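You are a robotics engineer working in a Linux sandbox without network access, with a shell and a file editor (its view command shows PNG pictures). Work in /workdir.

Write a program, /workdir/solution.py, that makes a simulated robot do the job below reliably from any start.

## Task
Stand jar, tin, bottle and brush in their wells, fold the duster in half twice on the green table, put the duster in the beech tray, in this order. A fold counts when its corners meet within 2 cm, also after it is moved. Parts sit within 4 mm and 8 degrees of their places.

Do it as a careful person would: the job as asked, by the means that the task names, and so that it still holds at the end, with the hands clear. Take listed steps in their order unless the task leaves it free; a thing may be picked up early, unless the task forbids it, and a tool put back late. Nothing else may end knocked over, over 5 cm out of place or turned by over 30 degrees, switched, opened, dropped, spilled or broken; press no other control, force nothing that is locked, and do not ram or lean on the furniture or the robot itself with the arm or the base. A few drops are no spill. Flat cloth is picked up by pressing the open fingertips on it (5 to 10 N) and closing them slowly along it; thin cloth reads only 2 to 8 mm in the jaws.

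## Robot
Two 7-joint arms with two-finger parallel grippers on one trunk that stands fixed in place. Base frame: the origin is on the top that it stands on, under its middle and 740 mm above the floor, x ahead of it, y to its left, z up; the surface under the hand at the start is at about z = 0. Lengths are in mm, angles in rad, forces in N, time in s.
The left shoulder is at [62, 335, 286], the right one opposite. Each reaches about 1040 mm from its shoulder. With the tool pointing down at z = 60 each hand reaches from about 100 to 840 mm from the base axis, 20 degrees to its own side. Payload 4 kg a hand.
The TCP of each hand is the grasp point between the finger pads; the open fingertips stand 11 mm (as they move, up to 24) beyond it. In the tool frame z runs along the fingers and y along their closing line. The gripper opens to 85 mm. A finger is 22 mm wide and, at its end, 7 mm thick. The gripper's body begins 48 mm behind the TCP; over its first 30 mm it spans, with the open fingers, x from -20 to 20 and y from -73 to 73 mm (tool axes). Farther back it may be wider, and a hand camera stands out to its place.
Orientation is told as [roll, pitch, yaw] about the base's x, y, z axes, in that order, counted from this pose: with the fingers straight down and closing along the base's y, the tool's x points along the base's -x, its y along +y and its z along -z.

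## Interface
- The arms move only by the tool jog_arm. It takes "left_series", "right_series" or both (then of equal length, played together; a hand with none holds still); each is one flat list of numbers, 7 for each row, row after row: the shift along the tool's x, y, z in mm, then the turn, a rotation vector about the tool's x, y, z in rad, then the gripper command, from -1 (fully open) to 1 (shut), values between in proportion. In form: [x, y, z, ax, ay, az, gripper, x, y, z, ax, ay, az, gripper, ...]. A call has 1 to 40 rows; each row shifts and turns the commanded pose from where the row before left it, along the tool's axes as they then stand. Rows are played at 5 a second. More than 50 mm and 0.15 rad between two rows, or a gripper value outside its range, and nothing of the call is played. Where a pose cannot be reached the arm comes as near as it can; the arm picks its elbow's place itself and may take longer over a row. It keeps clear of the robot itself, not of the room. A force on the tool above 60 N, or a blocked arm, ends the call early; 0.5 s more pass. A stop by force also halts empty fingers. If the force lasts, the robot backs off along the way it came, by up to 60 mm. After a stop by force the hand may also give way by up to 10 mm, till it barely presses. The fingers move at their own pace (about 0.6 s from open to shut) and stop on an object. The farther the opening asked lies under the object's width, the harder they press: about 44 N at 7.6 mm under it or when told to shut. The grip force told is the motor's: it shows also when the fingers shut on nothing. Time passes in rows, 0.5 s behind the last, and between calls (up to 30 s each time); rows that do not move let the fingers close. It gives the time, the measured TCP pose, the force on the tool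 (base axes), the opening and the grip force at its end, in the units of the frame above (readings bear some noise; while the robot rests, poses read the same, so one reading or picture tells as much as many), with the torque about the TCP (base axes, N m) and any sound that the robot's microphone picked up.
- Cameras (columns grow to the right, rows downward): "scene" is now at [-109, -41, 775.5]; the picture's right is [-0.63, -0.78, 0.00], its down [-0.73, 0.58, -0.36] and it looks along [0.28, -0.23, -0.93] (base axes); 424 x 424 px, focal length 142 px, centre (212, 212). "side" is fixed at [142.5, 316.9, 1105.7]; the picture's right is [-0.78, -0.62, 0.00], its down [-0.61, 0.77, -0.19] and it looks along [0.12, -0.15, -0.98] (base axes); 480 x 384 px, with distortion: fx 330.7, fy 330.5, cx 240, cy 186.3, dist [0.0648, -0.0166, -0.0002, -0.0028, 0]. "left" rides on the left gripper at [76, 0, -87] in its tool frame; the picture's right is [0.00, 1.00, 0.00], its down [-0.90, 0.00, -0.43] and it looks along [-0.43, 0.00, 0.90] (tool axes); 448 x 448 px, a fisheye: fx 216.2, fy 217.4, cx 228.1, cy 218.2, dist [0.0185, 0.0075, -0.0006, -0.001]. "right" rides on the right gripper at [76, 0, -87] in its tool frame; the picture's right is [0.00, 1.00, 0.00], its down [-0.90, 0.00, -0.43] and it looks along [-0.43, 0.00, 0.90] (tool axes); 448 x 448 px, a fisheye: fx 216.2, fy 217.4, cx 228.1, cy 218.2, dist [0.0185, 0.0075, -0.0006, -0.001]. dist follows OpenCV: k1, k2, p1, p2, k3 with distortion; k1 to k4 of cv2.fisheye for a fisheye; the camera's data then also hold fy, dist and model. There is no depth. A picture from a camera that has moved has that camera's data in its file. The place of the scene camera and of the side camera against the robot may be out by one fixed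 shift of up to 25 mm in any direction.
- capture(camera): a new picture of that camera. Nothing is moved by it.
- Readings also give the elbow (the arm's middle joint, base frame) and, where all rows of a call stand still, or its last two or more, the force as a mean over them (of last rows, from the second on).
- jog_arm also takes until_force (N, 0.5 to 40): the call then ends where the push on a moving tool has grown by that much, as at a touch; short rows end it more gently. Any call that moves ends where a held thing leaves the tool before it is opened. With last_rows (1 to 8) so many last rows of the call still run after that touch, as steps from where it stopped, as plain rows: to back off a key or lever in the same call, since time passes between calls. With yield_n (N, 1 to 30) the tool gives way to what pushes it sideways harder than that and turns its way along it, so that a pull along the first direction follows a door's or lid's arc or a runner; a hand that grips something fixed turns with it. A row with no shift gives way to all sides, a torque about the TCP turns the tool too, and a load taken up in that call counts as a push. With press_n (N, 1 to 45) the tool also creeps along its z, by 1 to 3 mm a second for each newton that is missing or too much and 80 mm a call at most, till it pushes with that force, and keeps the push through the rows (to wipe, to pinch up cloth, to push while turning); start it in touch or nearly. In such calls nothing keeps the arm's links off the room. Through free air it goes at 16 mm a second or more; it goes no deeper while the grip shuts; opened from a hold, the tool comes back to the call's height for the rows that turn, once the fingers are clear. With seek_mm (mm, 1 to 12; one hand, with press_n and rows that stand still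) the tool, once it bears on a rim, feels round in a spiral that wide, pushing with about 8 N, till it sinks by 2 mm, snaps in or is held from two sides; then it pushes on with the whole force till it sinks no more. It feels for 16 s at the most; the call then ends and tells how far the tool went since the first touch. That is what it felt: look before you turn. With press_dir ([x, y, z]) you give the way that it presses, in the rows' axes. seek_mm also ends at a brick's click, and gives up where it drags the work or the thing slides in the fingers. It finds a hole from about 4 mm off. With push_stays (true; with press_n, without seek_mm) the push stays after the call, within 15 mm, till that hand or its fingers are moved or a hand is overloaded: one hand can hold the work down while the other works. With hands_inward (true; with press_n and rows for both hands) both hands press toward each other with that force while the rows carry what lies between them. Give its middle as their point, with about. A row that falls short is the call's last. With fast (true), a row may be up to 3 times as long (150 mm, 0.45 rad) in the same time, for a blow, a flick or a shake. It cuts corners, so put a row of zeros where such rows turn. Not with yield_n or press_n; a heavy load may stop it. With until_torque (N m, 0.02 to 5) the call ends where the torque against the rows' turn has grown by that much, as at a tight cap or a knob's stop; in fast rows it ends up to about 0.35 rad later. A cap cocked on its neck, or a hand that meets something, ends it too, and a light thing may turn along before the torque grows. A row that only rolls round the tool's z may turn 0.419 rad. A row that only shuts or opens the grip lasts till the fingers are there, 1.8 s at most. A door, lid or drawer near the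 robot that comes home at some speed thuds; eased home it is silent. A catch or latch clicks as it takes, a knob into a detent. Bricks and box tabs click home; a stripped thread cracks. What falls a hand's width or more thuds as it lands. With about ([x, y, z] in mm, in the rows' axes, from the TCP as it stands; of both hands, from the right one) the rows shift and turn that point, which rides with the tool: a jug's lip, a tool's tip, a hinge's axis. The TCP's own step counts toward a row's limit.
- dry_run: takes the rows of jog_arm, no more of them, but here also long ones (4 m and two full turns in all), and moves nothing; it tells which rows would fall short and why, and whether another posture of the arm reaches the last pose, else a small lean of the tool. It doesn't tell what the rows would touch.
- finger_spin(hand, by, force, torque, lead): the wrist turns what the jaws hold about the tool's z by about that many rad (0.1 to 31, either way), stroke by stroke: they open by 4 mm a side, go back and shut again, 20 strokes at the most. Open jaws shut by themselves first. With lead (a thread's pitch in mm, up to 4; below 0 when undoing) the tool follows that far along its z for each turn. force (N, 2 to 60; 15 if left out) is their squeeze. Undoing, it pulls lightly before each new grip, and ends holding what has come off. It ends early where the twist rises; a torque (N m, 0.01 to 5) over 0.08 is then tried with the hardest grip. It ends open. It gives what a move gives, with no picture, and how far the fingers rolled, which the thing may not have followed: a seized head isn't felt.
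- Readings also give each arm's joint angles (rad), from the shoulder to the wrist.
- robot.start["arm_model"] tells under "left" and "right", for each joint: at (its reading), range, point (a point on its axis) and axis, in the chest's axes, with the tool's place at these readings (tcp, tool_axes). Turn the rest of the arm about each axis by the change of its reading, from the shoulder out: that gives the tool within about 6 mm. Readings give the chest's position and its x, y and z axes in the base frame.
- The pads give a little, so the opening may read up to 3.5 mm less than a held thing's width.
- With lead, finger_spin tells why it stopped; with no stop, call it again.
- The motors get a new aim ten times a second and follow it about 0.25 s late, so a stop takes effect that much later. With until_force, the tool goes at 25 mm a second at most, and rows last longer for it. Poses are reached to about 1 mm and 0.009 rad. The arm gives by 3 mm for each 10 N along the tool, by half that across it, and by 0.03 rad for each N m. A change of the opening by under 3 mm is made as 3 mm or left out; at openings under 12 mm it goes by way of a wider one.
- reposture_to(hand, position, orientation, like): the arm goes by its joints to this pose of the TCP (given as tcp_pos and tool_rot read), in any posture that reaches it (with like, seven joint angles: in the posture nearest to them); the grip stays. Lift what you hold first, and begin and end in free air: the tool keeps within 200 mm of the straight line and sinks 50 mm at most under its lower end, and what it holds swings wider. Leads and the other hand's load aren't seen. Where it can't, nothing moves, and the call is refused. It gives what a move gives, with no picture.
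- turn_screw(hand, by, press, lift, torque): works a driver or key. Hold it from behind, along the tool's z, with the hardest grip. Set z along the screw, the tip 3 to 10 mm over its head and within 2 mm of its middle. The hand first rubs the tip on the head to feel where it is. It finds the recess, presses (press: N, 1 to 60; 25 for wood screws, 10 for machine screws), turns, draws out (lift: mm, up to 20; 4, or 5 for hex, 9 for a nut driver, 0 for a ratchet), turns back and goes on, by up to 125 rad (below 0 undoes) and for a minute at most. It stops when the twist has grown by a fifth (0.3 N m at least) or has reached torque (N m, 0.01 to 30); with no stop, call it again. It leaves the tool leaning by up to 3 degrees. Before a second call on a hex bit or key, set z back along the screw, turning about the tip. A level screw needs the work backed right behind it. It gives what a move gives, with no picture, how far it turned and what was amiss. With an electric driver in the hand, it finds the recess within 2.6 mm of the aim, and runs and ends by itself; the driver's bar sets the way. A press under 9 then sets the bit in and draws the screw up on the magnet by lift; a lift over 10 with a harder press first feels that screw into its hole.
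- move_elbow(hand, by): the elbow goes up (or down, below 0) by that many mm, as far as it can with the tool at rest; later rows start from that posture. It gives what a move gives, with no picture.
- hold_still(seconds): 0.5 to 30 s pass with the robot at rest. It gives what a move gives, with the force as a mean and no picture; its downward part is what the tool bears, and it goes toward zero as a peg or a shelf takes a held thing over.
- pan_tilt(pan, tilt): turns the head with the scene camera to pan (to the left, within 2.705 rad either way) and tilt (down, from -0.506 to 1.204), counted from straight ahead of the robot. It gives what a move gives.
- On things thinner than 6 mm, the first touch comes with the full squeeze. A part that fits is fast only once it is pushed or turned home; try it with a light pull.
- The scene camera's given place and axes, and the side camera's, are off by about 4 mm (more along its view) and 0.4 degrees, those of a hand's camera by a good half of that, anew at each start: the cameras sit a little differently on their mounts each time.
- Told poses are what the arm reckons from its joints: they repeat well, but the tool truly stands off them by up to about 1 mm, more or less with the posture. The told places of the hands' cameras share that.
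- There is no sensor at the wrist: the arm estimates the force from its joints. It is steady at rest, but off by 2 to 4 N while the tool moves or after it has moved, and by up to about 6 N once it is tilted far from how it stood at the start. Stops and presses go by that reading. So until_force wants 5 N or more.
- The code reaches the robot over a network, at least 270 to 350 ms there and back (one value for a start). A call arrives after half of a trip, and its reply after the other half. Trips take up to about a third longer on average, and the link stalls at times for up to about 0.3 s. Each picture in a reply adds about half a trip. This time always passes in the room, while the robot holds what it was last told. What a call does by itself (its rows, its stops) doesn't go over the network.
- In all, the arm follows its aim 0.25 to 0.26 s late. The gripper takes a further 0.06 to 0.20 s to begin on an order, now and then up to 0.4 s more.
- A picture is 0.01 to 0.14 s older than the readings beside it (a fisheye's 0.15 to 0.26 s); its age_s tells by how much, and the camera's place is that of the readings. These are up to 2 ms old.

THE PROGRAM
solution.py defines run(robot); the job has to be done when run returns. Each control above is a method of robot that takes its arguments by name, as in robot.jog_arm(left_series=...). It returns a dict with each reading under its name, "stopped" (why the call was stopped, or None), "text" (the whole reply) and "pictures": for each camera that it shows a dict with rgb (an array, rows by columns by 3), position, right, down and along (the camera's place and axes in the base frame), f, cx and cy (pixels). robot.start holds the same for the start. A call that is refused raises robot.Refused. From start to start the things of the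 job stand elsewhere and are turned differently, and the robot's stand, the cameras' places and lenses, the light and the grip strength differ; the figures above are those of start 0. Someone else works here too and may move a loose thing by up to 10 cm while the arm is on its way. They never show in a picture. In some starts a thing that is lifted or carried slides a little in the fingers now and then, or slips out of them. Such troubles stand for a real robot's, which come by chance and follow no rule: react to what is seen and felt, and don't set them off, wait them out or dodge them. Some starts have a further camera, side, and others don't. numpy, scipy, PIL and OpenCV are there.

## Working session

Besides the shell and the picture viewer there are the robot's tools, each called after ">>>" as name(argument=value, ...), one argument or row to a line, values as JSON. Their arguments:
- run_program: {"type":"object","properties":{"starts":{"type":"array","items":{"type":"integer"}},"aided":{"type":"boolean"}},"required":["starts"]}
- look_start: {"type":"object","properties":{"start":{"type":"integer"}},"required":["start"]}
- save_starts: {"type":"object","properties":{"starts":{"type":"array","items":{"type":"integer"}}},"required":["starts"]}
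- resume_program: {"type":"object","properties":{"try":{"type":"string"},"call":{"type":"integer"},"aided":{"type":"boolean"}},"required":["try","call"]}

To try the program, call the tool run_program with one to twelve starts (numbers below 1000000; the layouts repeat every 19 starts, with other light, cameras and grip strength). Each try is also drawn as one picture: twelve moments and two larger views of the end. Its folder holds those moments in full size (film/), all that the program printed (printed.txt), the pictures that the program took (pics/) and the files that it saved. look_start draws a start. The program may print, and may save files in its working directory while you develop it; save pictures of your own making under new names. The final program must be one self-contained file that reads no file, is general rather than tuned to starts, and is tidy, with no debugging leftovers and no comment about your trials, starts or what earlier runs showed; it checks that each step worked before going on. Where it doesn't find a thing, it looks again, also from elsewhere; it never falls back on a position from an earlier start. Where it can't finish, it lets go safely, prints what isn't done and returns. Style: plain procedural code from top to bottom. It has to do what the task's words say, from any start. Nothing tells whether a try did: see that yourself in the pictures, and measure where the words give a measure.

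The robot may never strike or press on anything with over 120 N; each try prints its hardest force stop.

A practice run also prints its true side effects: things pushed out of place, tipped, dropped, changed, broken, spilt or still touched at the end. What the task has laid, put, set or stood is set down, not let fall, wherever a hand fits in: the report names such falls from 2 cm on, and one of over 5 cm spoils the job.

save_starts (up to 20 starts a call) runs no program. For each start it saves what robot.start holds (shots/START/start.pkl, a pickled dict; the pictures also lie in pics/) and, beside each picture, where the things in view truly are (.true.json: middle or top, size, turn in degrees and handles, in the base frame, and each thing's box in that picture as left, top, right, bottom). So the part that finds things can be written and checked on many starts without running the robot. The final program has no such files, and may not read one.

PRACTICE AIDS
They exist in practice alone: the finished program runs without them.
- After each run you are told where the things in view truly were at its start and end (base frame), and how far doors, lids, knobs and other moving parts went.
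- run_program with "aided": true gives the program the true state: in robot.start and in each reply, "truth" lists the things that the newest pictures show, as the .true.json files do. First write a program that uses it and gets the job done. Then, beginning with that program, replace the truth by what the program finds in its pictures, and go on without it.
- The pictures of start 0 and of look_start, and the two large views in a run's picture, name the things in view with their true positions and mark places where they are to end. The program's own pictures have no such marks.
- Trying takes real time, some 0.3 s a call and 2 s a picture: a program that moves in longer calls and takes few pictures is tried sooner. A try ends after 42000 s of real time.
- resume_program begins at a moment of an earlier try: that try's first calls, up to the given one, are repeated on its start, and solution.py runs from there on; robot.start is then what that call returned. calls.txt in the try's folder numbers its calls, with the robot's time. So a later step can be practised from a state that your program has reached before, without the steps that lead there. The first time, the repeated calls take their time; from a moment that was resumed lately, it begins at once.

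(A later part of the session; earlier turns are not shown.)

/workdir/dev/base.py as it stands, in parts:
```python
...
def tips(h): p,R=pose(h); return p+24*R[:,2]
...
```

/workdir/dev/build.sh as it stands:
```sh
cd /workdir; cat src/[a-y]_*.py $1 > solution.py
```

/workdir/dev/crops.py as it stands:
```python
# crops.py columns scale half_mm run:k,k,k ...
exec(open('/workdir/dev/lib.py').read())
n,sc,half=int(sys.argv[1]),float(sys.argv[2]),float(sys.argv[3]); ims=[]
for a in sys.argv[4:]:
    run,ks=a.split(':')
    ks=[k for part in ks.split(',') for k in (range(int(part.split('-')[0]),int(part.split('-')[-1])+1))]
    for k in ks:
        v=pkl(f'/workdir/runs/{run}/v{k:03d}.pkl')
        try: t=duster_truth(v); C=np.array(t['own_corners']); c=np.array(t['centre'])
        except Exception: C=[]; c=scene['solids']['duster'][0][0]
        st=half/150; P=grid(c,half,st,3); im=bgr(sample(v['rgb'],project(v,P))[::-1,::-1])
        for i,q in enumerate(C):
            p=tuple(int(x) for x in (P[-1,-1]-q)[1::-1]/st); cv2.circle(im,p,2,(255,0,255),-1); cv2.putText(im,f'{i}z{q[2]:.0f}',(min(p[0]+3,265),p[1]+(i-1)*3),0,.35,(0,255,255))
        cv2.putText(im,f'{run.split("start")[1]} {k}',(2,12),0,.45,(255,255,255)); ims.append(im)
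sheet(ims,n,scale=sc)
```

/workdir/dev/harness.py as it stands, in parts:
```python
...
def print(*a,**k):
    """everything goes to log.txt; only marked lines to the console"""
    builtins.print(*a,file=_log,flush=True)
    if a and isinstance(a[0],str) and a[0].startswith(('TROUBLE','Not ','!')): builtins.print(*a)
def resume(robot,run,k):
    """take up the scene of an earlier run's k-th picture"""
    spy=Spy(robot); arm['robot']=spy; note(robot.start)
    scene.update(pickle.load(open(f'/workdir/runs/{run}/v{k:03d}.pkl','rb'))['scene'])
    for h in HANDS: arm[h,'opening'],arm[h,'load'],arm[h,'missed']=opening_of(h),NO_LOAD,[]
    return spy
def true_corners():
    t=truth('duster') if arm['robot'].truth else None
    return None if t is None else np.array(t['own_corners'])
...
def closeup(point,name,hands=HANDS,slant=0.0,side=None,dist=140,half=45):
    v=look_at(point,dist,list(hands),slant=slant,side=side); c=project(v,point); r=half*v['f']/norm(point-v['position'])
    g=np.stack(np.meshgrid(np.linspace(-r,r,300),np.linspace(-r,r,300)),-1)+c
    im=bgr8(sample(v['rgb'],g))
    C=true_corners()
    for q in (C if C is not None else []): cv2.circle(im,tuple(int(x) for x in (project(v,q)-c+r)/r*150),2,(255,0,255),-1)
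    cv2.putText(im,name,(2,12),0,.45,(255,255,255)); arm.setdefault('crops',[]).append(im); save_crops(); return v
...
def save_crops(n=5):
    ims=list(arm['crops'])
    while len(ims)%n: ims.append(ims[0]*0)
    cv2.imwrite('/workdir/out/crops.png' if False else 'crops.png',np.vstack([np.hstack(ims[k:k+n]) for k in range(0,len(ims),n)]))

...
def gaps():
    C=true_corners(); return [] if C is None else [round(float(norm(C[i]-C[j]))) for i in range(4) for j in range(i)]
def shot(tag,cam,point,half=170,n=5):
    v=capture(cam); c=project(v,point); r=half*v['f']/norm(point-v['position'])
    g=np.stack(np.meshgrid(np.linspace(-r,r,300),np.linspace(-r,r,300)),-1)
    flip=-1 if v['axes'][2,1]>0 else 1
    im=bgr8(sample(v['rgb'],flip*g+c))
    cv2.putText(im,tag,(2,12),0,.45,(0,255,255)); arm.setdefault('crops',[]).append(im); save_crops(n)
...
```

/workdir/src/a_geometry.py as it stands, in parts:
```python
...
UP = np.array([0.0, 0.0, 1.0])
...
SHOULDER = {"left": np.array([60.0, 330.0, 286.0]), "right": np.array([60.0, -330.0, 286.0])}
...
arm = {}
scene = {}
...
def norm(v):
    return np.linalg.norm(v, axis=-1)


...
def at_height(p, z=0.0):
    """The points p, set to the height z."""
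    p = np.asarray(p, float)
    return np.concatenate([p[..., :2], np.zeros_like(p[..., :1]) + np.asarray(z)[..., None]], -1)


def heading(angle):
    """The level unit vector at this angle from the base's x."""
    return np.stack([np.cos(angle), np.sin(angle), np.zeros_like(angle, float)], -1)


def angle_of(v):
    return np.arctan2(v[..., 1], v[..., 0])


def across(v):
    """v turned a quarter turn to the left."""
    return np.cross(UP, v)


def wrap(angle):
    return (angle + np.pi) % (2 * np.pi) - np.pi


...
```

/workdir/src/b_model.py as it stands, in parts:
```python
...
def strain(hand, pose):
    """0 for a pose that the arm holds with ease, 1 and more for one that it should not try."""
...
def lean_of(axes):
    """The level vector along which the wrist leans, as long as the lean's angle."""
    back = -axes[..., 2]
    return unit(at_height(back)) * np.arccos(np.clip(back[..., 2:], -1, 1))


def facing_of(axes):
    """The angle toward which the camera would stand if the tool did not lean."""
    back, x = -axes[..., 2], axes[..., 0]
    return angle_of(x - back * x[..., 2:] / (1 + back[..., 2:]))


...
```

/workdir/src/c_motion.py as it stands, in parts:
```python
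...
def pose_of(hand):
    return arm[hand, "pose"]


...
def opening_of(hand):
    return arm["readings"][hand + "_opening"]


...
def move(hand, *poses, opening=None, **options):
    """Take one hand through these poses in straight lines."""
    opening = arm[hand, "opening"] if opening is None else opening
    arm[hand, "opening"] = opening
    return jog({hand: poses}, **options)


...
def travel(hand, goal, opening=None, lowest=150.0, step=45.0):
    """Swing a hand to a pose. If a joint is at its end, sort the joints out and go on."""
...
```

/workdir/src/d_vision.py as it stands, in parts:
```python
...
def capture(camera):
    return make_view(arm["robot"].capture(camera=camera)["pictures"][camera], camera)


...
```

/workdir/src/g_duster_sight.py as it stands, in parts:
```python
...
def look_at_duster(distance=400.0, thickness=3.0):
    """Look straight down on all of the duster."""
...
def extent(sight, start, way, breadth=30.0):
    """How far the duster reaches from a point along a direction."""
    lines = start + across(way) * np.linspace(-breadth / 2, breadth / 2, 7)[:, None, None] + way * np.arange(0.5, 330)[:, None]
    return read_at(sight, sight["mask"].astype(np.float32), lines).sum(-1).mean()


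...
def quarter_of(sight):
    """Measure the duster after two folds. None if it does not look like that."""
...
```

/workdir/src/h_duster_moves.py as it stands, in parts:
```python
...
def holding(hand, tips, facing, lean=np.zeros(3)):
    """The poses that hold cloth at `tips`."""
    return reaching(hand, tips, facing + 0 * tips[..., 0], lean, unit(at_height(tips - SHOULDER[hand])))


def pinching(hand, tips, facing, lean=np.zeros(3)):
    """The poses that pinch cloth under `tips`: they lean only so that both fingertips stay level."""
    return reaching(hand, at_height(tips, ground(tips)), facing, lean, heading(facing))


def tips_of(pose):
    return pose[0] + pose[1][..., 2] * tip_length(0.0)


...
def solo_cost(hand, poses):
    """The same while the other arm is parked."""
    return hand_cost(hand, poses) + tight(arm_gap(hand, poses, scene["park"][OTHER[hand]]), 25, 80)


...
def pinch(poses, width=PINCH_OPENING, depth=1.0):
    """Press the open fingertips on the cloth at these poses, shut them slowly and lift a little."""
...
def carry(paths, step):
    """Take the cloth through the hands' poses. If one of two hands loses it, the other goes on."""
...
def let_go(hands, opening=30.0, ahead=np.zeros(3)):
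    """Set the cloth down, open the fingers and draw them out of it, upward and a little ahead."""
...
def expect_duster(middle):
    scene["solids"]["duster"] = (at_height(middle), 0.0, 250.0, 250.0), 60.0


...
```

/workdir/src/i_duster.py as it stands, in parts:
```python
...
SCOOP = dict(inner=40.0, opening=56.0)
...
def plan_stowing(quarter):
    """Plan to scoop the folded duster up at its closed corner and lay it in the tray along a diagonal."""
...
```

>>> resume_program(
  try="035_start11",
  call=147,
  aided=true,
)

```text
start 11: the program ran to its end; ended at 624 s after 63 calls; force stops 0; side effects: none; picture: runs/062_start11/film.png
truly, at the start (base frame, mm): oak holder middle [202.0, 147.0, 14.0], turned -98.0 degrees; beeswax jar middle [367.0, 343.0, 27.0], turned -50.0 degrees; polish tin middle [367.0, 101.0, 43.0], turned 75.0 degrees; oil bottle middle [447.0, 40.0, 15.0], turned -172.0 degrees; stubby brush middle [394.0, 178.0, 53.0], turned -104.0 degrees; duster middle [140.0, 775.0, 23.0], its own corners [[94.0, 778.0, 1.0], [145.0, 854.0, 5.0], [211.0, 844.0, 2.0], [98.0, 695.0, 4.0]], 17% lying open; green table top [115.0, 260.0, 0.0], turned 90.0 degrees; beech tray top [399.0, 795.0, 4.0], turned 92.0 degrees; polish board middle [389.0, 184.0, 4.0], turned 94.0 degrees; beech tray middle [399.0, 795.0, 13.0], turned 92.0 degrees
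truly, at the end (base frame, mm): oak holder middle [203.0, 147.0, 14.0], turned -98.0 degrees; beeswax jar middle [212.0, 215.0, 35.0], turned 76.0 degrees; polish tin middle [205.0, 161.0, 43.0], turned 111.0 degrees; oil bottle middle [198.0, 112.0, 50.0], turned 174.0 degrees; stubby brush middle [192.0, 69.0, 53.0], turned -82.0 degrees; duster middle [404.0, 808.0, 11.0], its own corners [[381.0, 896.0, 39.0], [354.0, 892.0, 27.0], [301.0, 864.0, 12.0], [334.0, 869.0, 14.0]], 30% lying open; green table top [115.0, 260.0, 0.0], turned 90.0 degrees; beech tray top [399.0, 795.0, 4.0], turned 92.0 degrees; beech tray middle [399.0, 795.0, 13.0], turned 92.0 degrees
! F425 h13 h14 q20 q19 t90
```

```bash
cd /workdir; cut -c1-200 runs/062_start11/log.txt | tail -32; python3 dev/crops.py 4 1 170 062_start11:2,3,4,5,6,8 2>&1 | tail -3; ls runs/062_start11 runs/062_start11/film
```

```text
line [0.9 1.  0.2] [-0.3 -1.3 -1.1] 262 [ 2.1 -0.1] [26.6 25.1]
fold plan 0.79 0.27
pair 0.79 276 [[336.0, -21.0, 0.0], [335.0, -297.0, 0.0]] -> [[297.0, 80.0, 11.0], [203.0, -180.0, 11.0]] [-0.94  0.34  0.  ]
pressed {'left': -1.0, 'right': -1.0} [8.3, 4.0]
lifted [2.3, 2.3]
sight v002 t=473 area 0.52 whole True [(1.02, [314.0, -214.0]), (1.02, [405.0, 33.0])]
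   true [[330.0, -245.0, 6.0], [318.0, -241.0, 5.0], [434.0, 51.0, 2.0], [432.0, 46.0, 14.0]] 0.51 gaps [13, 314, 314, 308, 309, 13]
half [133.1 132.9 133.2] [25.9 27.2 26.3] [[160.5, 157.39999389648438], [160.5, 158.1999969482422]] [[0.9, -1.8], [1.2, -1.2]]
smooth left 0.08
sight v003 t=485 area 0.52 whole True [(1.02, [312.0, -212.0]), (1.02, [405.0, 33.0])]
   true [[328.0, -243.0, 7.0], [317.0, -240.0, 5.0], [434.0, 51.0, 2.0], [432.0, 46.0, 15.0]] 0.51 gaps [12, 313, 314, 307, 308, 14]
half [132.5 134.1 133.9] [26.2 26.3 26.3] [[159.5, 157.39999389648438], [160.5, 159.5]] [[-0.5, -1.8], [0.4, -0.2]]
second plan 0.45
pair 0.45 136 [[242.0, -45.0, 0.0], [367.0, -92.0, 0.0]] -> [[231.0, -76.0, 11.0], [349.0, -144.0, 11.0]] [-0.5  -0.87  0.  ]
pressed {'left': -1.0, 'right': -1.0} [7.1, 4.1]
lifted [2.7, 5.7]
sight v004 t=542 area 0.26 whole True [(1.02, [386.0, -48.0])]
   true [[418.0, -51.0, 1.0], [412.0, -38.0, 1.0], [422.0, -37.0, 5.0], [417.0, -40.0, 18.0]] 0.26 gaps [14, 15, 11, 20, 18, 14]
quarter [[132.10000610351562, 133.5, 131.10000610351562], [132.8000030517578, 133.1999969482422, 131.39999389648438]] [[26.200000762939453, 26.700000762939453, 27.5], [26.399999618530273, 26.899999618
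smooth left 0.08
tray 1.57 [399. 797.   0.] 1.6
sight v006 t=567 area 0.26 whole True [(1.02, [377.0, -57.0])]
   true [[412.0, -54.0, 1.0], [406.0, -40.0, 1.0], [412.0, -42.0, 6.0], [406.0, -47.0, 18.0]] 0.27 gaps [15, 13, 8, 19, 18, 14]
quarter [[131.89999389648438, 132.1999969482422, 131.60000610351562], [131.60000610351562, 132.39999389648438, 131.5]] [[26.899999618530273, 26.799999237060547, 26.0], [29.600000381469727, 30.79999923
to tray left 0.01 [ 0.73 -0.69  0.  ] [ 0.22 -0.21  0.  ] 0
pressed {'left': 1.8} [6.0]
lifted [3.4]
sight v007 t=623 area 0.30 whole True [(1.02, [356.0, 844.0]), (0.86, [329.0, 842.0]), (0.6, [474.0, 846.0])]
   true [[381.0, 896.0, 39.0], [354.0, 892.0, 27.0], [301.0, 864.0, 12.0], [334.0, 869.0, 14.0]] 0.3 gaps [30, 90, 62, 60, 33, 33]
quarter [[108.80000305175781, 125.0, 136.89999389648438], [146.8000030517578, 158.3000030517578, 129.39999389648438]] [[43.400001525878906, 56.0, 39.599998474121094], [26.600000381469727, 35.299999237
   == end call 63 sim 623.3 wall 405
! F425 h13 h14 q20 q19 t90
    v=pkl(f'/workdir/runs/{run}/v{k:03d}.pkl')
  File "<string>", line 16, in pkl
FileNotFoundError: [Errno 2] No such file or directory: '/workdir/runs/062_start11/v008.pkl'
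runs/062_start11:
calls.txt
film
film.png
log.txt
pics
printed.txt
rec.jsonl
s001.png
s002.png
s003.png
s004.png
s006.png
s007.png
solution.py
v001.pkl
v002.pkl
v003.pkl
v004.pkl
v005.pkl
v006.pkl
v007.pkl

runs/062_start11/film:
00_0s.png
01_30s.png
02_75s.png
03_99s.png
04_125s.png
05_163s.png
06_206s.png
07_268s.png
08_337s.png
09_421s.png
10_529s.png
11_624s.png
```

View /workdir/runs/062_start11/film.png

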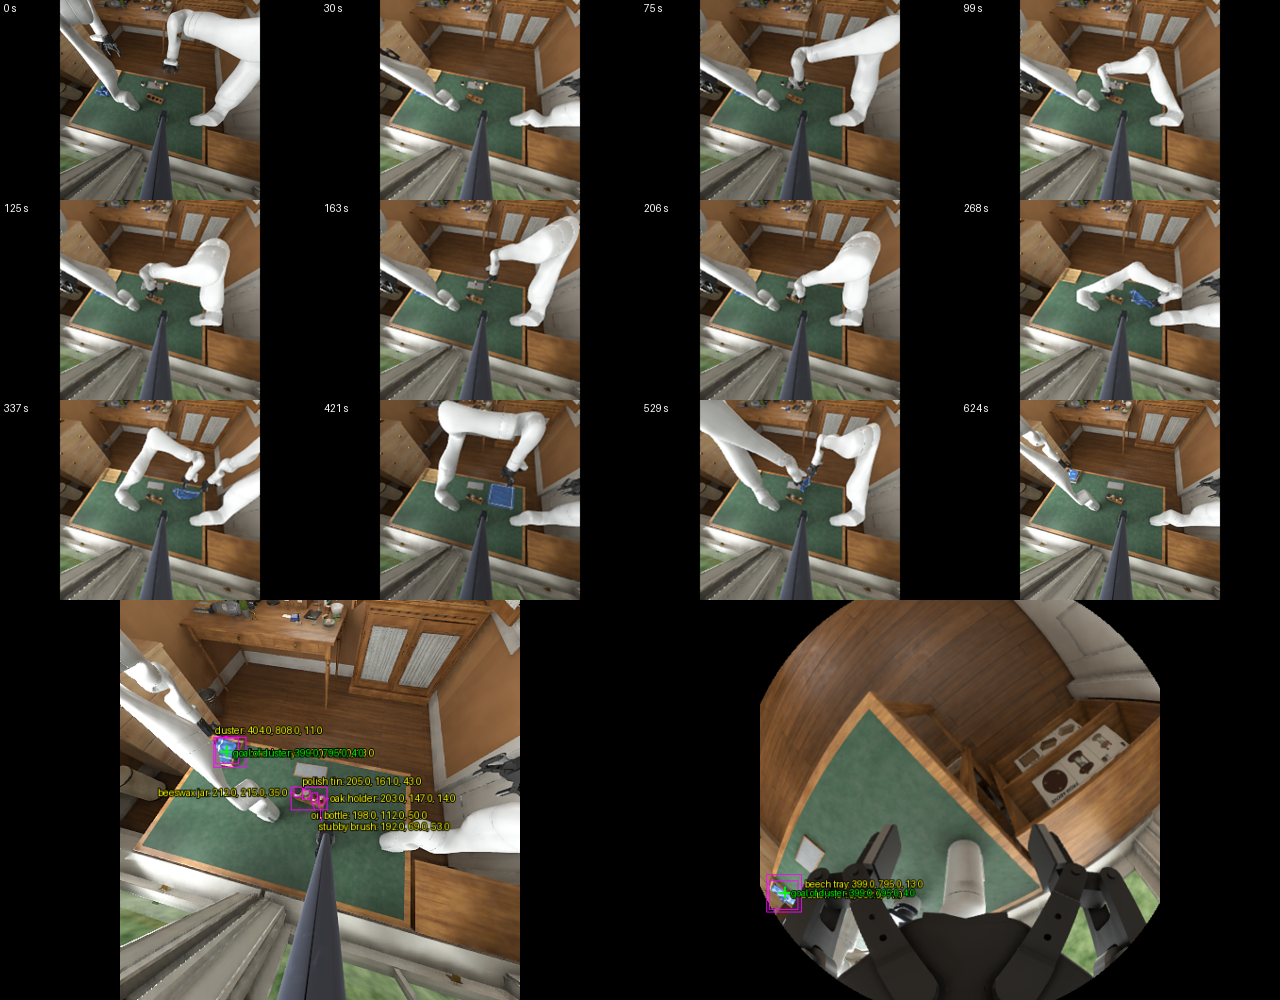

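```bash
cd /workdir; python3 dev/crops.py 3 1.3 130 062_start11:4,6,7; grep -n "" runs/062_start11/calls.txt | tail -22 | cut -c1-110
```

```text
189:189 546.1 s jog_arm
190:190 547.2 s jog_arm
191:191 551.1 s jog_arm
192:192 552.5 s jog_arm
193:193 559.4 s jog_arm
194:194 559.8 s capture
195:195 563.8 s jog_arm
196:196 567.3 s jog_arm
197:197 567.7 s capture
198:198 571.7 s jog_arm
199:199 578.9 s jog_arm
200:200 580.1 s jog_arm
201:201 582.2 s jog_arm
202:202 591.5 s jog_arm
203:203 593.7 s jog_arm
204:204 598.1 s jog_arm
205:205 607.0 s jog_arm
206:206 612.7 s jog_arm
207:207 618.6 s jog_arm
208:208 621.2 s jog_arm
209:209 623.3 s jog_arm
210:210 623.7 s capture
```

View /workdir/out/t.png

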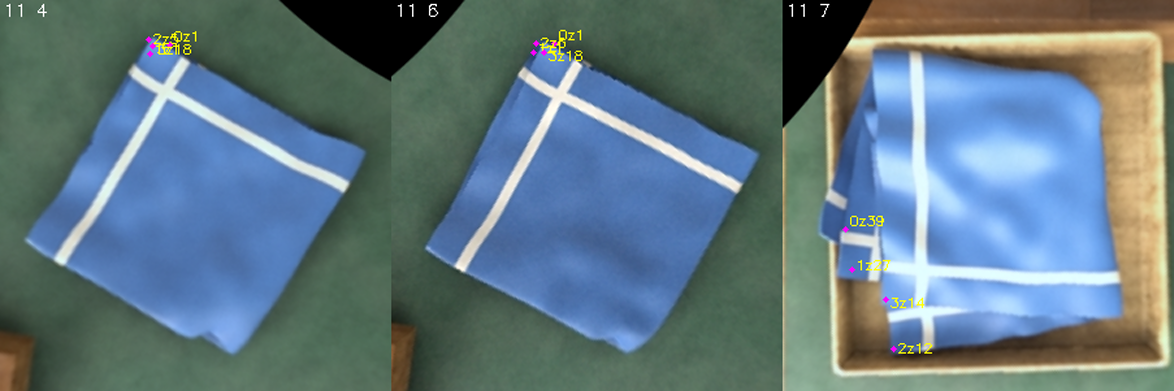

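```bash
cd /workdir; cat > dev/x31.py <<'EOF'
def rel2(tag,hand,way):
    capture('scene'); C=true_corners()-tips_of(pose_of(hand)); a=across(way)
    print('!',tag,' '.join(f'({c@way:.0f},{c@a:.0f},{c[2]:.0f})' for c in C),opening_of(hand))
def run(robot):
    spy=resume(robot,'062_start11',6); spy.quiet=True
    s=look_at_duster(240.,8.); q=quarter_of(s); plan=plan_stowing(q); hand=plan['hand']; d=q['closed']; way=plan['way']; path=plan['path']
    pinch({hand: plan["take"]}, SCOOP["opening"], -1.8); rel2('lifted',hand,d); shot('lifted',hand,q['corner'],90,4)
    body=q["corner"] - d * 130; height=plan["hang"] + 120; shares = np.array([0.0, 0.2, 0.5, 0.8, 1.0]); start = tips_of(pose_of(hand))
    P=holding(hand, at_height(start + (body - start) * shares[:, None], np.linspace(start[2], height, 5)),facing_of(pose_of(hand)[1]))
    for p in list(zip(*P))[1:]:
        move(hand,p,step=20); rel2('up',hand,d)
    shot('air',hand,tips_of(pose_of(hand))-UP*90,130,4); shot('air','right',tips_of(pose_of(hand))-UP*90,160,4)
    above_lane = holding(hand, at_height(tips_of(path)[0], height), facing_of(path[1][0]))
    travel(hand, above_lane, lowest=min(above_lane[0][2], pose_of(hand)[0][2]), step=30); rel2('there',hand,way); shot('there',hand,tips_of(pose_of(hand))-UP*90,130,4)
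    for k,p in enumerate(zip(*path)):
        move(hand,p,step=20); rel2(f's{k}',hand,way)
        if k in (1,2,3,4,6): shot(f's{k}',hand,tips_of(pose_of(hand))*[1,1,.5]-way*20*k,130,4)
    expect_duster(scene["solids"]["tray"][0][0]); let_go([hand], 24.0, way * 0.4); look_at_duster(240.,8.); print('!',gaps())
EOF
sh dev/build.sh "dev/harness.py dev/x31.py"
```

```text
(no output)
```

>>> resume_program(
  try="062_start11",
  call=197,
  aided=true,
)

```text
start 11: the program ran to its end; ended at 649 s after 46 calls; force stops 0; side effects: none; picture: runs/063_start11/film.png
truly, at the start (base frame, mm): oak holder middle [202.0, 147.0, 14.0], turned -98.0 degrees; beeswax jar middle [367.0, 343.0, 27.0], turned -50.0 degrees; polish tin middle [367.0, 101.0, 43.0], turned 75.0 degrees; oil bottle middle [447.0, 40.0, 15.0], turned -172.0 degrees; stubby brush middle [394.0, 178.0, 53.0], turned -104.0 degrees; duster middle [140.0, 775.0, 23.0], its own corners [[94.0, 778.0, 1.0], [145.0, 854.0, 5.0], [211.0, 844.0, 2.0], [98.0, 695.0, 4.0]], 17% lying open; green table top [115.0, 260.0, 0.0], turned 90.0 degrees; beech tray top [399.0, 795.0, 4.0], turned 92.0 degrees; polish board middle [389.0, 184.0, 4.0], turned 94.0 degrees; beech tray middle [399.0, 795.0, 13.0], turned 92.0 degrees
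truly, at the end (base frame, mm): oak holder middle [203.0, 147.0, 14.0], turned -98.0 degrees; beeswax jar middle [212.0, 215.0, 35.0], turned 76.0 degrees; polish tin middle [205.0, 161.0, 43.0], turned 111.0 degrees; oil bottle middle [198.0, 112.0, 50.0], turned 174.0 degrees; stubby brush middle [192.0, 69.0, 53.0], turned -82.0 degrees; duster middle [400.0, 805.0, 14.0], its own corners [[387.0, 903.0, 50.0], [359.0, 886.0, 23.0], [300.0, 827.0, 25.0], [328.0, 862.0, 8.0]], 29% lying open; green table top [115.0, 260.0, 0.0], turned 90.0 degrees; beech tray top [399.0, 795.0, 4.0], turned 92.0 degrees; beech tray middle [399.0, 795.0, 13.0], turned 92.0 degrees
! lifted (-177,10,-26) (-174,-6,-26) (-177,-2,-20) (-165,2,-11) 3.4
! up (-130,2,-93) (-126,-12,-93) (-129,-10,-87) (-119,-4,-79) 3.4
! up (-53,9,-163) (-51,-8,-163) (-53,-6,-163) (-51,5,-161) 3.4
! up (21,53,-189) (14,26,-190) (-1,-7,-184) (-47,5,-165) 3.4
! up (17,50,-190) (12,25,-190) (-4,-10,-184) (-48,4,-164) 3.4
! there (2,75,-185) (1,43,-190) (-13,-6,-188) (-67,11,-158) 3.4
! s0 (4,65,-189) (5,34,-192) (-5,-16,-187) (-61,3,-162) 3.4
! s1 (11,61,-193) (16,29,-194) (7,-18,-186) (-53,-5,-165) 3.4
! s2 (-3,67,-191) (-9,34,-189) (-6,-29,-186) (-59,-4,-163) 3.4
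! s3 (-52,65,-165) (-55,33,-159) (-46,-62,-165) (-74,-9,-157) 3.4
! s4 (-135,56,-91) (-135,30,-76) (-118,-76,-89) (-147,-20,-80) 3.4
! s5 (-167,73,-5) (-163,35,-11) (-161,-59,11) (-171,-5,-18) 3.4
! s6 (-163,71,30) (-166,36,6) (-169,-46,7) (-172,-1,-7) 3.4
! [42, 118, 83, 83, 42, 48]
```

View /workdir/runs/063_start11/crops.png

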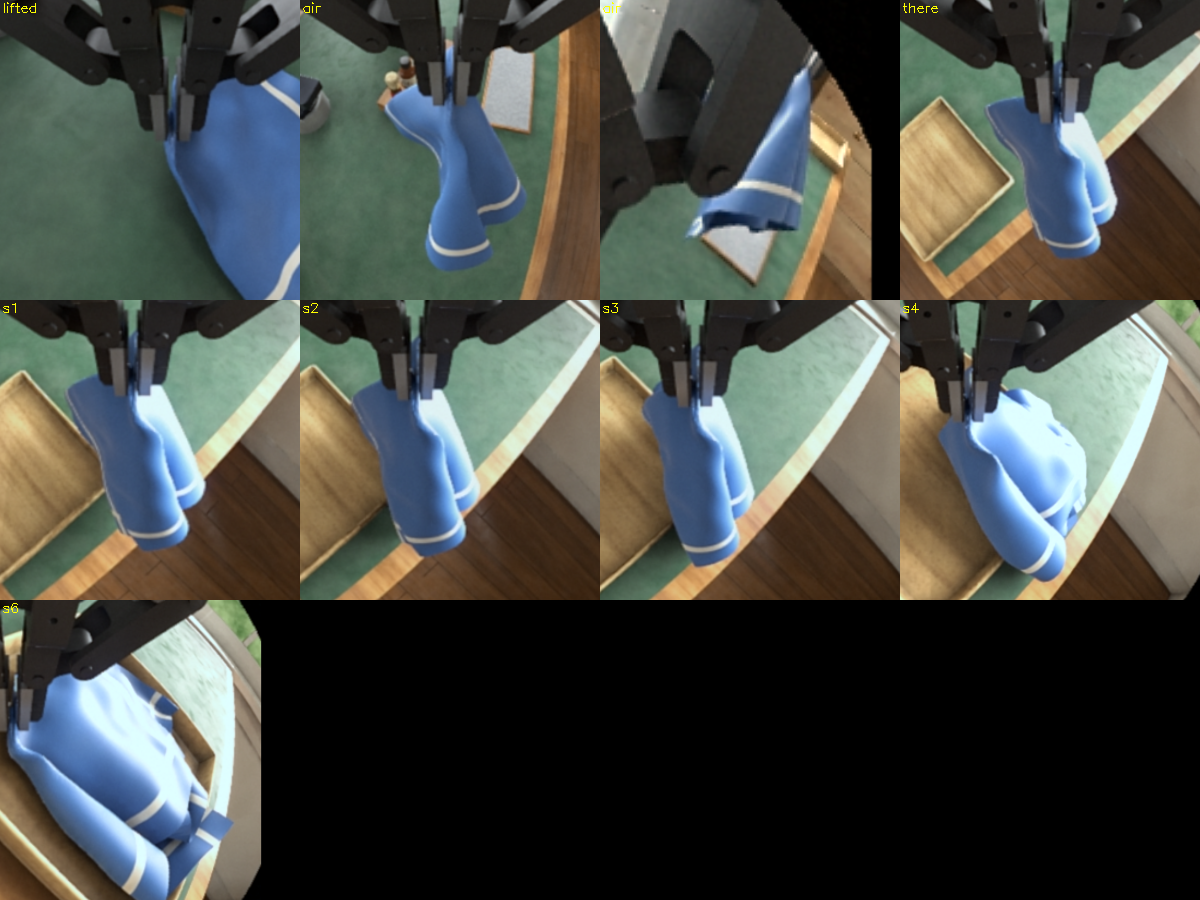

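```bash
cd /workdir; cat > dev/xc.py <<'EOF'
def rel2(tag,hand,way):
    capture('scene'); C=true_corners()-tips_of(pose_of(hand)); a=across(way)
    print('!',tag,' '.join(f'({c@way:.0f},{c@a:.0f},{c[2]:.0f})' for c in C),opening_of(hand))
def frame(robot,run='062_start11',k=6):
    spy=resume(robot,run,k); spy.quiet=True
    s=look_at_duster(240.,8.); q=quarter_of(s); C=true_corners(); m=s['box'][0]
    lay=np.array([-.5,-.87,0]); sp=-min(q['ways'],key=lambda w:w@lay); F=-max(q['ways'],key=lambda w:w@lay)
    return s,q,m,sp,F
def edge_carry(edge,out,inner,width,length,diag=False,tilt=.1,depth=-1.8,lead=.3,release=24.,land=0.,n=4):
    hand='left'; tray,angle=scene["solids"]["tray"][0][:2]; hang=length-inner*.6; point=edge-out*(inner-width/2); half=length/2
    st=np.array([(-half-80,hang+45),(-half-35,hang+28),(-half-8+land,hang+8),(-half+25+land,hang-14),(-half*.15,.55*hang),(half*.4,.24*hang),(half+6-inner*.7,18)])
    opts=[]
    for spin,way in itertools.product((-np.pi/2,np.pi/2),heading(angle+(np.arange(4)+.5*diag)*np.pi/2)):
        take=pinching(hand,point,angle_of(out)+spin,tilt*out); tips=at_height(tray+way*st[:,:1],st[:,1]); L=way*np.linspace(0,lead,len(tips))[:,None]
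        path=holding(hand,tips,angle_of(way)+spin,L)
        opts.append((solo_cost(hand,take)+np.max(strain(hand,path))+.03*np.max(wrap(facing_of(path[1])-angle_of(tips-SHOULDER[hand]))**2)+2*norm(lean_of(path[1][-1])-L[-1])**2,take,path,way))
    c,take,path,way=min(opts,key=lambda o:o[0])
    pinch({hand:take},width,depth); rel2(f'lifted {arm["shut"]}',hand,out); shot('lifted',hand,edge,70,n)
    body=edge-out*length*.6; height=hang+120; shares=np.array([0,.2,.5,.8,1]); start=tips_of(pose_of(hand))
    carry({hand:holding(hand,at_height(start+(body-start)*shares[:,None],np.linspace(start[2],height,5)),facing_of(pose_of(hand)[1]))},20); rel2('air',hand,out)
    above=holding(hand,at_height(tips_of(path)[0],height),facing_of(path[1][0]))
    travel(hand,above,lowest=min(above[0][2],pose_of(hand)[0][2]),step=30); rel2('there',hand,way); shot('there',hand,tips_of(pose_of(hand))-UP*70,120,n)
    carry({hand:path},20); rel2('laid',hand,way); shot('laid',hand,tray,120,n)
    expect_duster(tray); let_go([hand],release,way*lead*1.3); s=look_at_duster(240.,8.); rel2('end',hand,way); print('!',gaps()); closeup(tray,'end',dist=250,half=130); save_crops(n)
EOF
cat > dev/x32.py <<'EOF'
def run(robot):
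    s,q,m,sp,F=frame(robot)
    edge_carry(m+sp*extent(s,m,sp),sp,36,54,160.)
EOF
sh dev/build.sh "dev/harness.py dev/xc.py dev/x32.py"
```

```text
(no output)
```

>>> resume_program(
  try="062_start11",
  call=197,
  aided=true,
)

```text
start 11: the program ran to its end; ended at 630 s after 25 calls; force stops 0; side effects: none; picture: runs/064_start11/film.png
truly, at the start (base frame, mm): oak holder middle [202.0, 147.0, 14.0], turned -98.0 degrees; beeswax jar middle [367.0, 343.0, 27.0], turned -50.0 degrees; polish tin middle [367.0, 101.0, 43.0], turned 75.0 degrees; oil bottle middle [447.0, 40.0, 15.0], turned -172.0 degrees; stubby brush middle [394.0, 178.0, 53.0], turned -104.0 degrees; duster middle [140.0, 775.0, 23.0], its own corners [[94.0, 778.0, 1.0], [145.0, 854.0, 5.0], [211.0, 844.0, 2.0], [98.0, 695.0, 4.0]], 17% lying open; green table top [115.0, 260.0, 0.0], turned 90.0 degrees; beech tray top [399.0, 795.0, 4.0], turned 92.0 degrees; polish board middle [389.0, 184.0, 4.0], turned 94.0 degrees; beech tray middle [399.0, 795.0, 13.0], turned 92.0 degrees
truly, at the end (base frame, mm): oak holder middle [203.0, 147.0, 14.0], turned -98.0 degrees; beeswax jar middle [212.0, 215.0, 35.0], turned 76.0 degrees; polish tin middle [205.0, 161.0, 43.0], turned 111.0 degrees; oil bottle middle [198.0, 112.0, 50.0], turned 174.0 degrees; stubby brush middle [192.0, 69.0, 53.0], turned -82.0 degrees; duster middle [400.0, 833.0, 23.0], its own corners [[457.0, 880.0, 30.0], [408.0, 889.0, 12.0], [400.0, 964.0, 2.0], [453.0, 870.0, 27.0]], 24% lying open; green table top [115.0, 260.0, 0.0], turned 90.0 degrees; beech tray top [399.0, 795.0, 4.0], turned 92.0 degrees; beech tray middle [399.0, 795.0, 13.0], turned 92.0 degrees
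! lifted [8.7] (-132,79,-26) (-141,67,-26) (-142,73,-18) (-125,72,-16) 8.7
! air (7,50,-157) (58,-6,-245) (-43,1,-241) (-4,49,-134) 8.7
! there (23,54,-154) (64,6,-251) (-38,7,-242) (10,59,-129) 8.4
! laid (-144,59,12) (-154,10,-6) (-230,4,-16) (-132,54,10) 8.4
! end (-141,107,-99) (-152,58,-117) (-227,52,-127) (-132,102,-102) 85.1
! [53, 105, 76, 11, 51, 111]
```

View /workdir/runs/064_start11/crops.png

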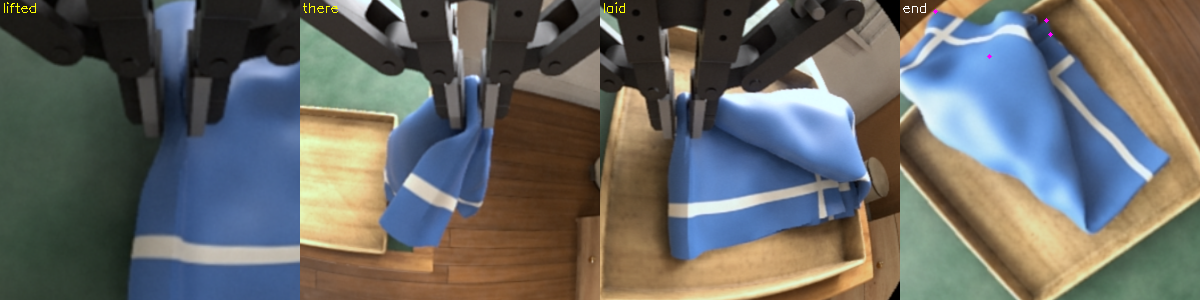

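```bash
cd /workdir; cat > dev/x32.py <<'EOF'
def run(robot):
    s,q,m,sp,F=frame(robot); d=-q['closed']
    edge_carry(q['cross']+d*36,d,62,74,222.,diag=True,tilt=.07,depth=-1.5)
EOF
sh dev/build.sh "dev/harness.py dev/xc.py dev/x32.py"
```

```text
(no output)
```

>>> resume_program(
  try="062_start11",
  call=197,
  aided=true,
)

```text
start 11: the program ran to its end; ended at 624 s after 25 calls; force stops 0; side effects: none; picture: runs/065_start11/film.png
truly, at the start (base frame, mm): oak holder middle [202.0, 147.0, 14.0], turned -98.0 degrees; beeswax jar middle [367.0, 343.0, 27.0], turned -50.0 degrees; polish tin middle [367.0, 101.0, 43.0], turned 75.0 degrees; oil bottle middle [447.0, 40.0, 15.0], turned -172.0 degrees; stubby brush middle [394.0, 178.0, 53.0], turned -104.0 degrees; duster middle [140.0, 775.0, 23.0], its own corners [[94.0, 778.0, 1.0], [145.0, 854.0, 5.0], [211.0, 844.0, 2.0], [98.0, 695.0, 4.0]], 17% lying open; green table top [115.0, 260.0, 0.0], turned 90.0 degrees; beech tray top [399.0, 795.0, 4.0], turned 92.0 degrees; polish board middle [389.0, 184.0, 4.0], turned 94.0 degrees; beech tray middle [399.0, 795.0, 13.0], turned 92.0 degrees
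truly, at the end (base frame, mm): oak holder middle [203.0, 147.0, 14.0], turned -98.0 degrees; beeswax jar middle [212.0, 215.0, 35.0], turned 76.0 degrees; polish tin middle [205.0, 161.0, 43.0], turned 111.0 degrees; oil bottle middle [198.0, 112.0, 50.0], turned 174.0 degrees; stubby brush middle [192.0, 69.0, 53.0], turned -82.0 degrees; duster middle [394.0, 804.0, 11.0], its own corners [[416.0, 886.0, 7.0], [312.0, 861.0, 5.0], [311.0, 880.0, 5.0], [319.0, 887.0, 14.0]], 27% lying open; green table top [115.0, 260.0, 0.0], turned 90.0 degrees; beech tray top [399.0, 795.0, 4.0], turned 92.0 degrees; beech tray middle [399.0, 795.0, 13.0], turned 92.0 degrees
! lifted [3.0] (38,-7,-22) (1,8,1) (2,3,15) (2,-3,45) 3.0
! air (105,-44,-219) (1,8,1) (1,2,14) (-1,-2,44) 3.0
! there (83,-42,-230) (1,9,0) (1,5,14) (0,-1,44) 3.0
! laid (-26,-76,-12) (1,10,0) (5,4,13) (12,-4,42) 3.0
! end (35,-152,-122) (93,-63,-124) (107,-76,-124) (106,-87,-115) 84.7
! [107, 105, 19, 97, 28, 14]
```

View /workdir/runs/065_start11/crops.png

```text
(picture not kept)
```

```bash
cd /workdir; cat >> dev/xc.py <<'EOF'
def trail_test(q,turns,h,L,n=4,logs=(),inner=40.,width=56.,spin=None,step=15.):
    "turns: list of (length, heading change) for the tips' path"
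    hand='left'; d=q['closed']; tray,angle=scene["solids"]["tray"][0][:2]; hang=221-inner
    T=q['corner']-d*221; a=angle_of(d); P=[(T,a)]
    for length,da in turns:
        m=max(1,round(max(length/20,abs(da)/.12)))
        for i in range(m): T=T+heading(a+da/m/2)*length/m; a+=da/m; P.append((T,a))
    way=max(heading(angle+(np.arange(4)+.5)*np.pi/2),key=lambda w:w@heading(a)); print('! end tips',T.round(),(tray-way*105).round(),round(math.degrees(a)),round(math.degrees(angle_of(way))))
    Ts=np.array([p[0] for p in P]); As=np.array([p[1] for p in P]); tips=at_height(Ts+heading(As)*L,h)
    if spin is None: spin=min((-np.pi/2,np.pi/2),key=lambda s:np.abs(wrap(As+s-angle_of(tips-SHOULDER[hand]))).max())
    take=pinching(hand,q['corner']-d*(inner-width/2),angle_of(d)+spin,.1*d)
    pinch({hand:take},width,-1.8); rel2(f'lifted {arm["shut"]}',hand,d)
    path=holding(hand,tips,As+spin); last=0
    for k in [int(f*len(P)) for f in logs]+[len(P)]:
        carry({hand:(path[0][last:k],path[1][last:k])},step); last=k; rel2(f'at {k}',hand,heading(As[k-1])); shot(f'{k}',hand,tips[k-1]*[1,1,.3]-heading(As[k-1])*50,140,n)
    end=at_height(tray+way*(118-inner),18); s=np.array([.35,.7,1]); z=np.array([.72,.38,0])
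    ends=at_height(tips[-1]+(end-tips[-1])*s[:,None],18+(h-18)*z)
    carry({hand:holding(hand,ends,angle_of(way)+spin,way*.3*s[:,None])},step); rel2('laid',hand,way); shot('laid',hand,tray,130,n)
    expect_duster(tray); let_go([hand],24.,way*.4); s=look_at_duster(240.,8.); print('!',gaps()); closeup(tray,'end',dist=250,half=130); save_crops(n)
EOF
cat > dev/x32.py <<'EOF'
def run(robot):
    s,q,m,sp,F=frame(robot); R=np.radians
    a0=math.degrees(angle_of(q['closed']))%360
    trail_test(q,[(80,R(85-a0)),(250,0),(60,R(35)),(240,0),(130,R(-73)),(45,0)],115.,116.,logs=(.03,.3,.5,.8,.93))
EOF
python3 - <<'EOF'
import numpy as np
R=np.radians; h=lambda a:np.array([np.cos(a),np.sin(a)])
T=np.array([410.,-47]); a=R(197)
for length,da in [(80,R(85-197)),(250,0),(60,R(35)),(240,0),(130,R(-73)),(45,0)]:
    for i in range(10): T=T+h(a+da/20)*length/10; a+=da/10
    print(T.round(),round(np.degrees(a)))
print(np.array([399,797])-105*h(R(46.6)))
EOF
```

```text
[357.  -4.] 85
[379. 245.] 85
[366. 303.] 120
[246. 510.] 120
[260. 631.] 47
[291. 664.] 47
[326.85581137 720.70965955]
```

```bash
cd /workdir; sed -i 's/(250,0),(60,R(35)),(240,0)/(310,0),(60,R(35)),(215,0)/' dev/x32.py; sh dev/build.sh "dev/harness.py dev/xc.py dev/x32.py"
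```

```text
(no output)
```

>>> resume_program(
  try="062_start11",
  call=197,
  aided=true,
)

```text
start 11: the program ran to its end; ended at 699 s after 66 calls; force stops 0; side effects: none; picture: runs/066_start11/film.png
truly, at the start (base frame, mm): oak holder middle [202.0, 147.0, 14.0], turned -98.0 degrees; beeswax jar middle [367.0, 343.0, 27.0], turned -50.0 degrees; polish tin middle [367.0, 101.0, 43.0], turned 75.0 degrees; oil bottle middle [447.0, 40.0, 15.0], turned -172.0 degrees; stubby brush middle [394.0, 178.0, 53.0], turned -104.0 degrees; duster middle [140.0, 775.0, 23.0], its own corners [[94.0, 778.0, 1.0], [145.0, 854.0, 5.0], [211.0, 844.0, 2.0], [98.0, 695.0, 4.0]], 17% lying open; green table top [115.0, 260.0, 0.0], turned 90.0 degrees; beech tray top [399.0, 795.0, 4.0], turned 92.0 degrees; polish board middle [389.0, 184.0, 4.0], turned 94.0 degrees; beech tray middle [399.0, 795.0, 13.0], turned 92.0 degrees
truly, at the end (base frame, mm): oak holder middle [203.0, 147.0, 14.0], turned -98.0 degrees; beeswax jar middle [212.0, 215.0, 35.0], turned 76.0 degrees; polish tin middle [205.0, 161.0, 43.0], turned 111.0 degrees; oil bottle middle [198.0, 112.0, 50.0], turned 174.0 degrees; stubby brush middle [192.0, 69.0, 53.0], turned -82.0 degrees; duster middle [283.0, 191.0, 15.0], its own corners [[312.0, 111.0, 1.0], [323.0, 121.0, 1.0], [321.0, 121.0, 4.0], [312.0, 124.0, 7.0]], 15% lying open; green table top [115.0, 260.0, 0.0], turned 90.0 degrees; beech tray top [399.0, 795.0, 4.0], turned 92.0 degrees; beech tray middle [399.0, 795.0, 13.0], turned 92.0 degrees
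! end tips [321. 706.   0.] [327. 720.   0.] -313 47
! lifted [4.2] (-178,5,-26) (-176,-9,-26) (-181,-6,-20) (-170,-1,-11) 3.4
! at 1 (-86,6,-115) (-85,-9,-115) (-89,-5,-109) (-81,0,-106) 3.4
! at 18 (-73,-74,-114) (-59,-80,-114) (-65,-81,-108) (-66,-71,-104) 3.4
! at 31 (-75,-74,-113) (-61,-80,-113) (-67,-81,-107) (-68,-71,-103) 3.4
! at 49 (-106,-10,-113) (-99,-23,-113) (-105,-21,-107) (-99,-13,-103) 3.4
! at 57 (-83,-82,-113) (-70,-87,-113) (-70,-85,-106) (-71,-74,-98) 2.3
! at 62 (-48,-107,-113) (-34,-107,-113) (-36,-106,-106) (-39,-96,-97) 2.3
! laid (-47,-109,-113) (-33,-110,-113) (-34,-108,-106) (-37,-97,-97) 2.3
! [15, 14, 4, 14, 13, 10]
```

View /workdir/runs/066_start11/crops.png

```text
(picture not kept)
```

```bash
cd /workdir; grep -m3 "out of reach" runs/066_start11/log.txt | cut -c1-220
```

```text
   [15] jog_arm t=609.3 ['left hand out of reach, approached as far as the arm can: row 8 (row 8: joint 6, 7 at its end (1 is at the shoulder); short by 8.0 mm and 0.07 rad)']
   [16] jog_arm t=610.4 ['left hand out of reach, approached as far as the arm can: row 1 (row 1: joint 6, 7 at its end (1 is at the shoulder); short by 8.0 mm and 0.07 rad)']
   [17] jog_arm t=611.5 ['left hand out of reach, approached as far as the arm can: row 1 (row 1: joint 6, 7 at its end (1 is at the shoulder); short by 11.0 mm and 0.087 rad)']
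```

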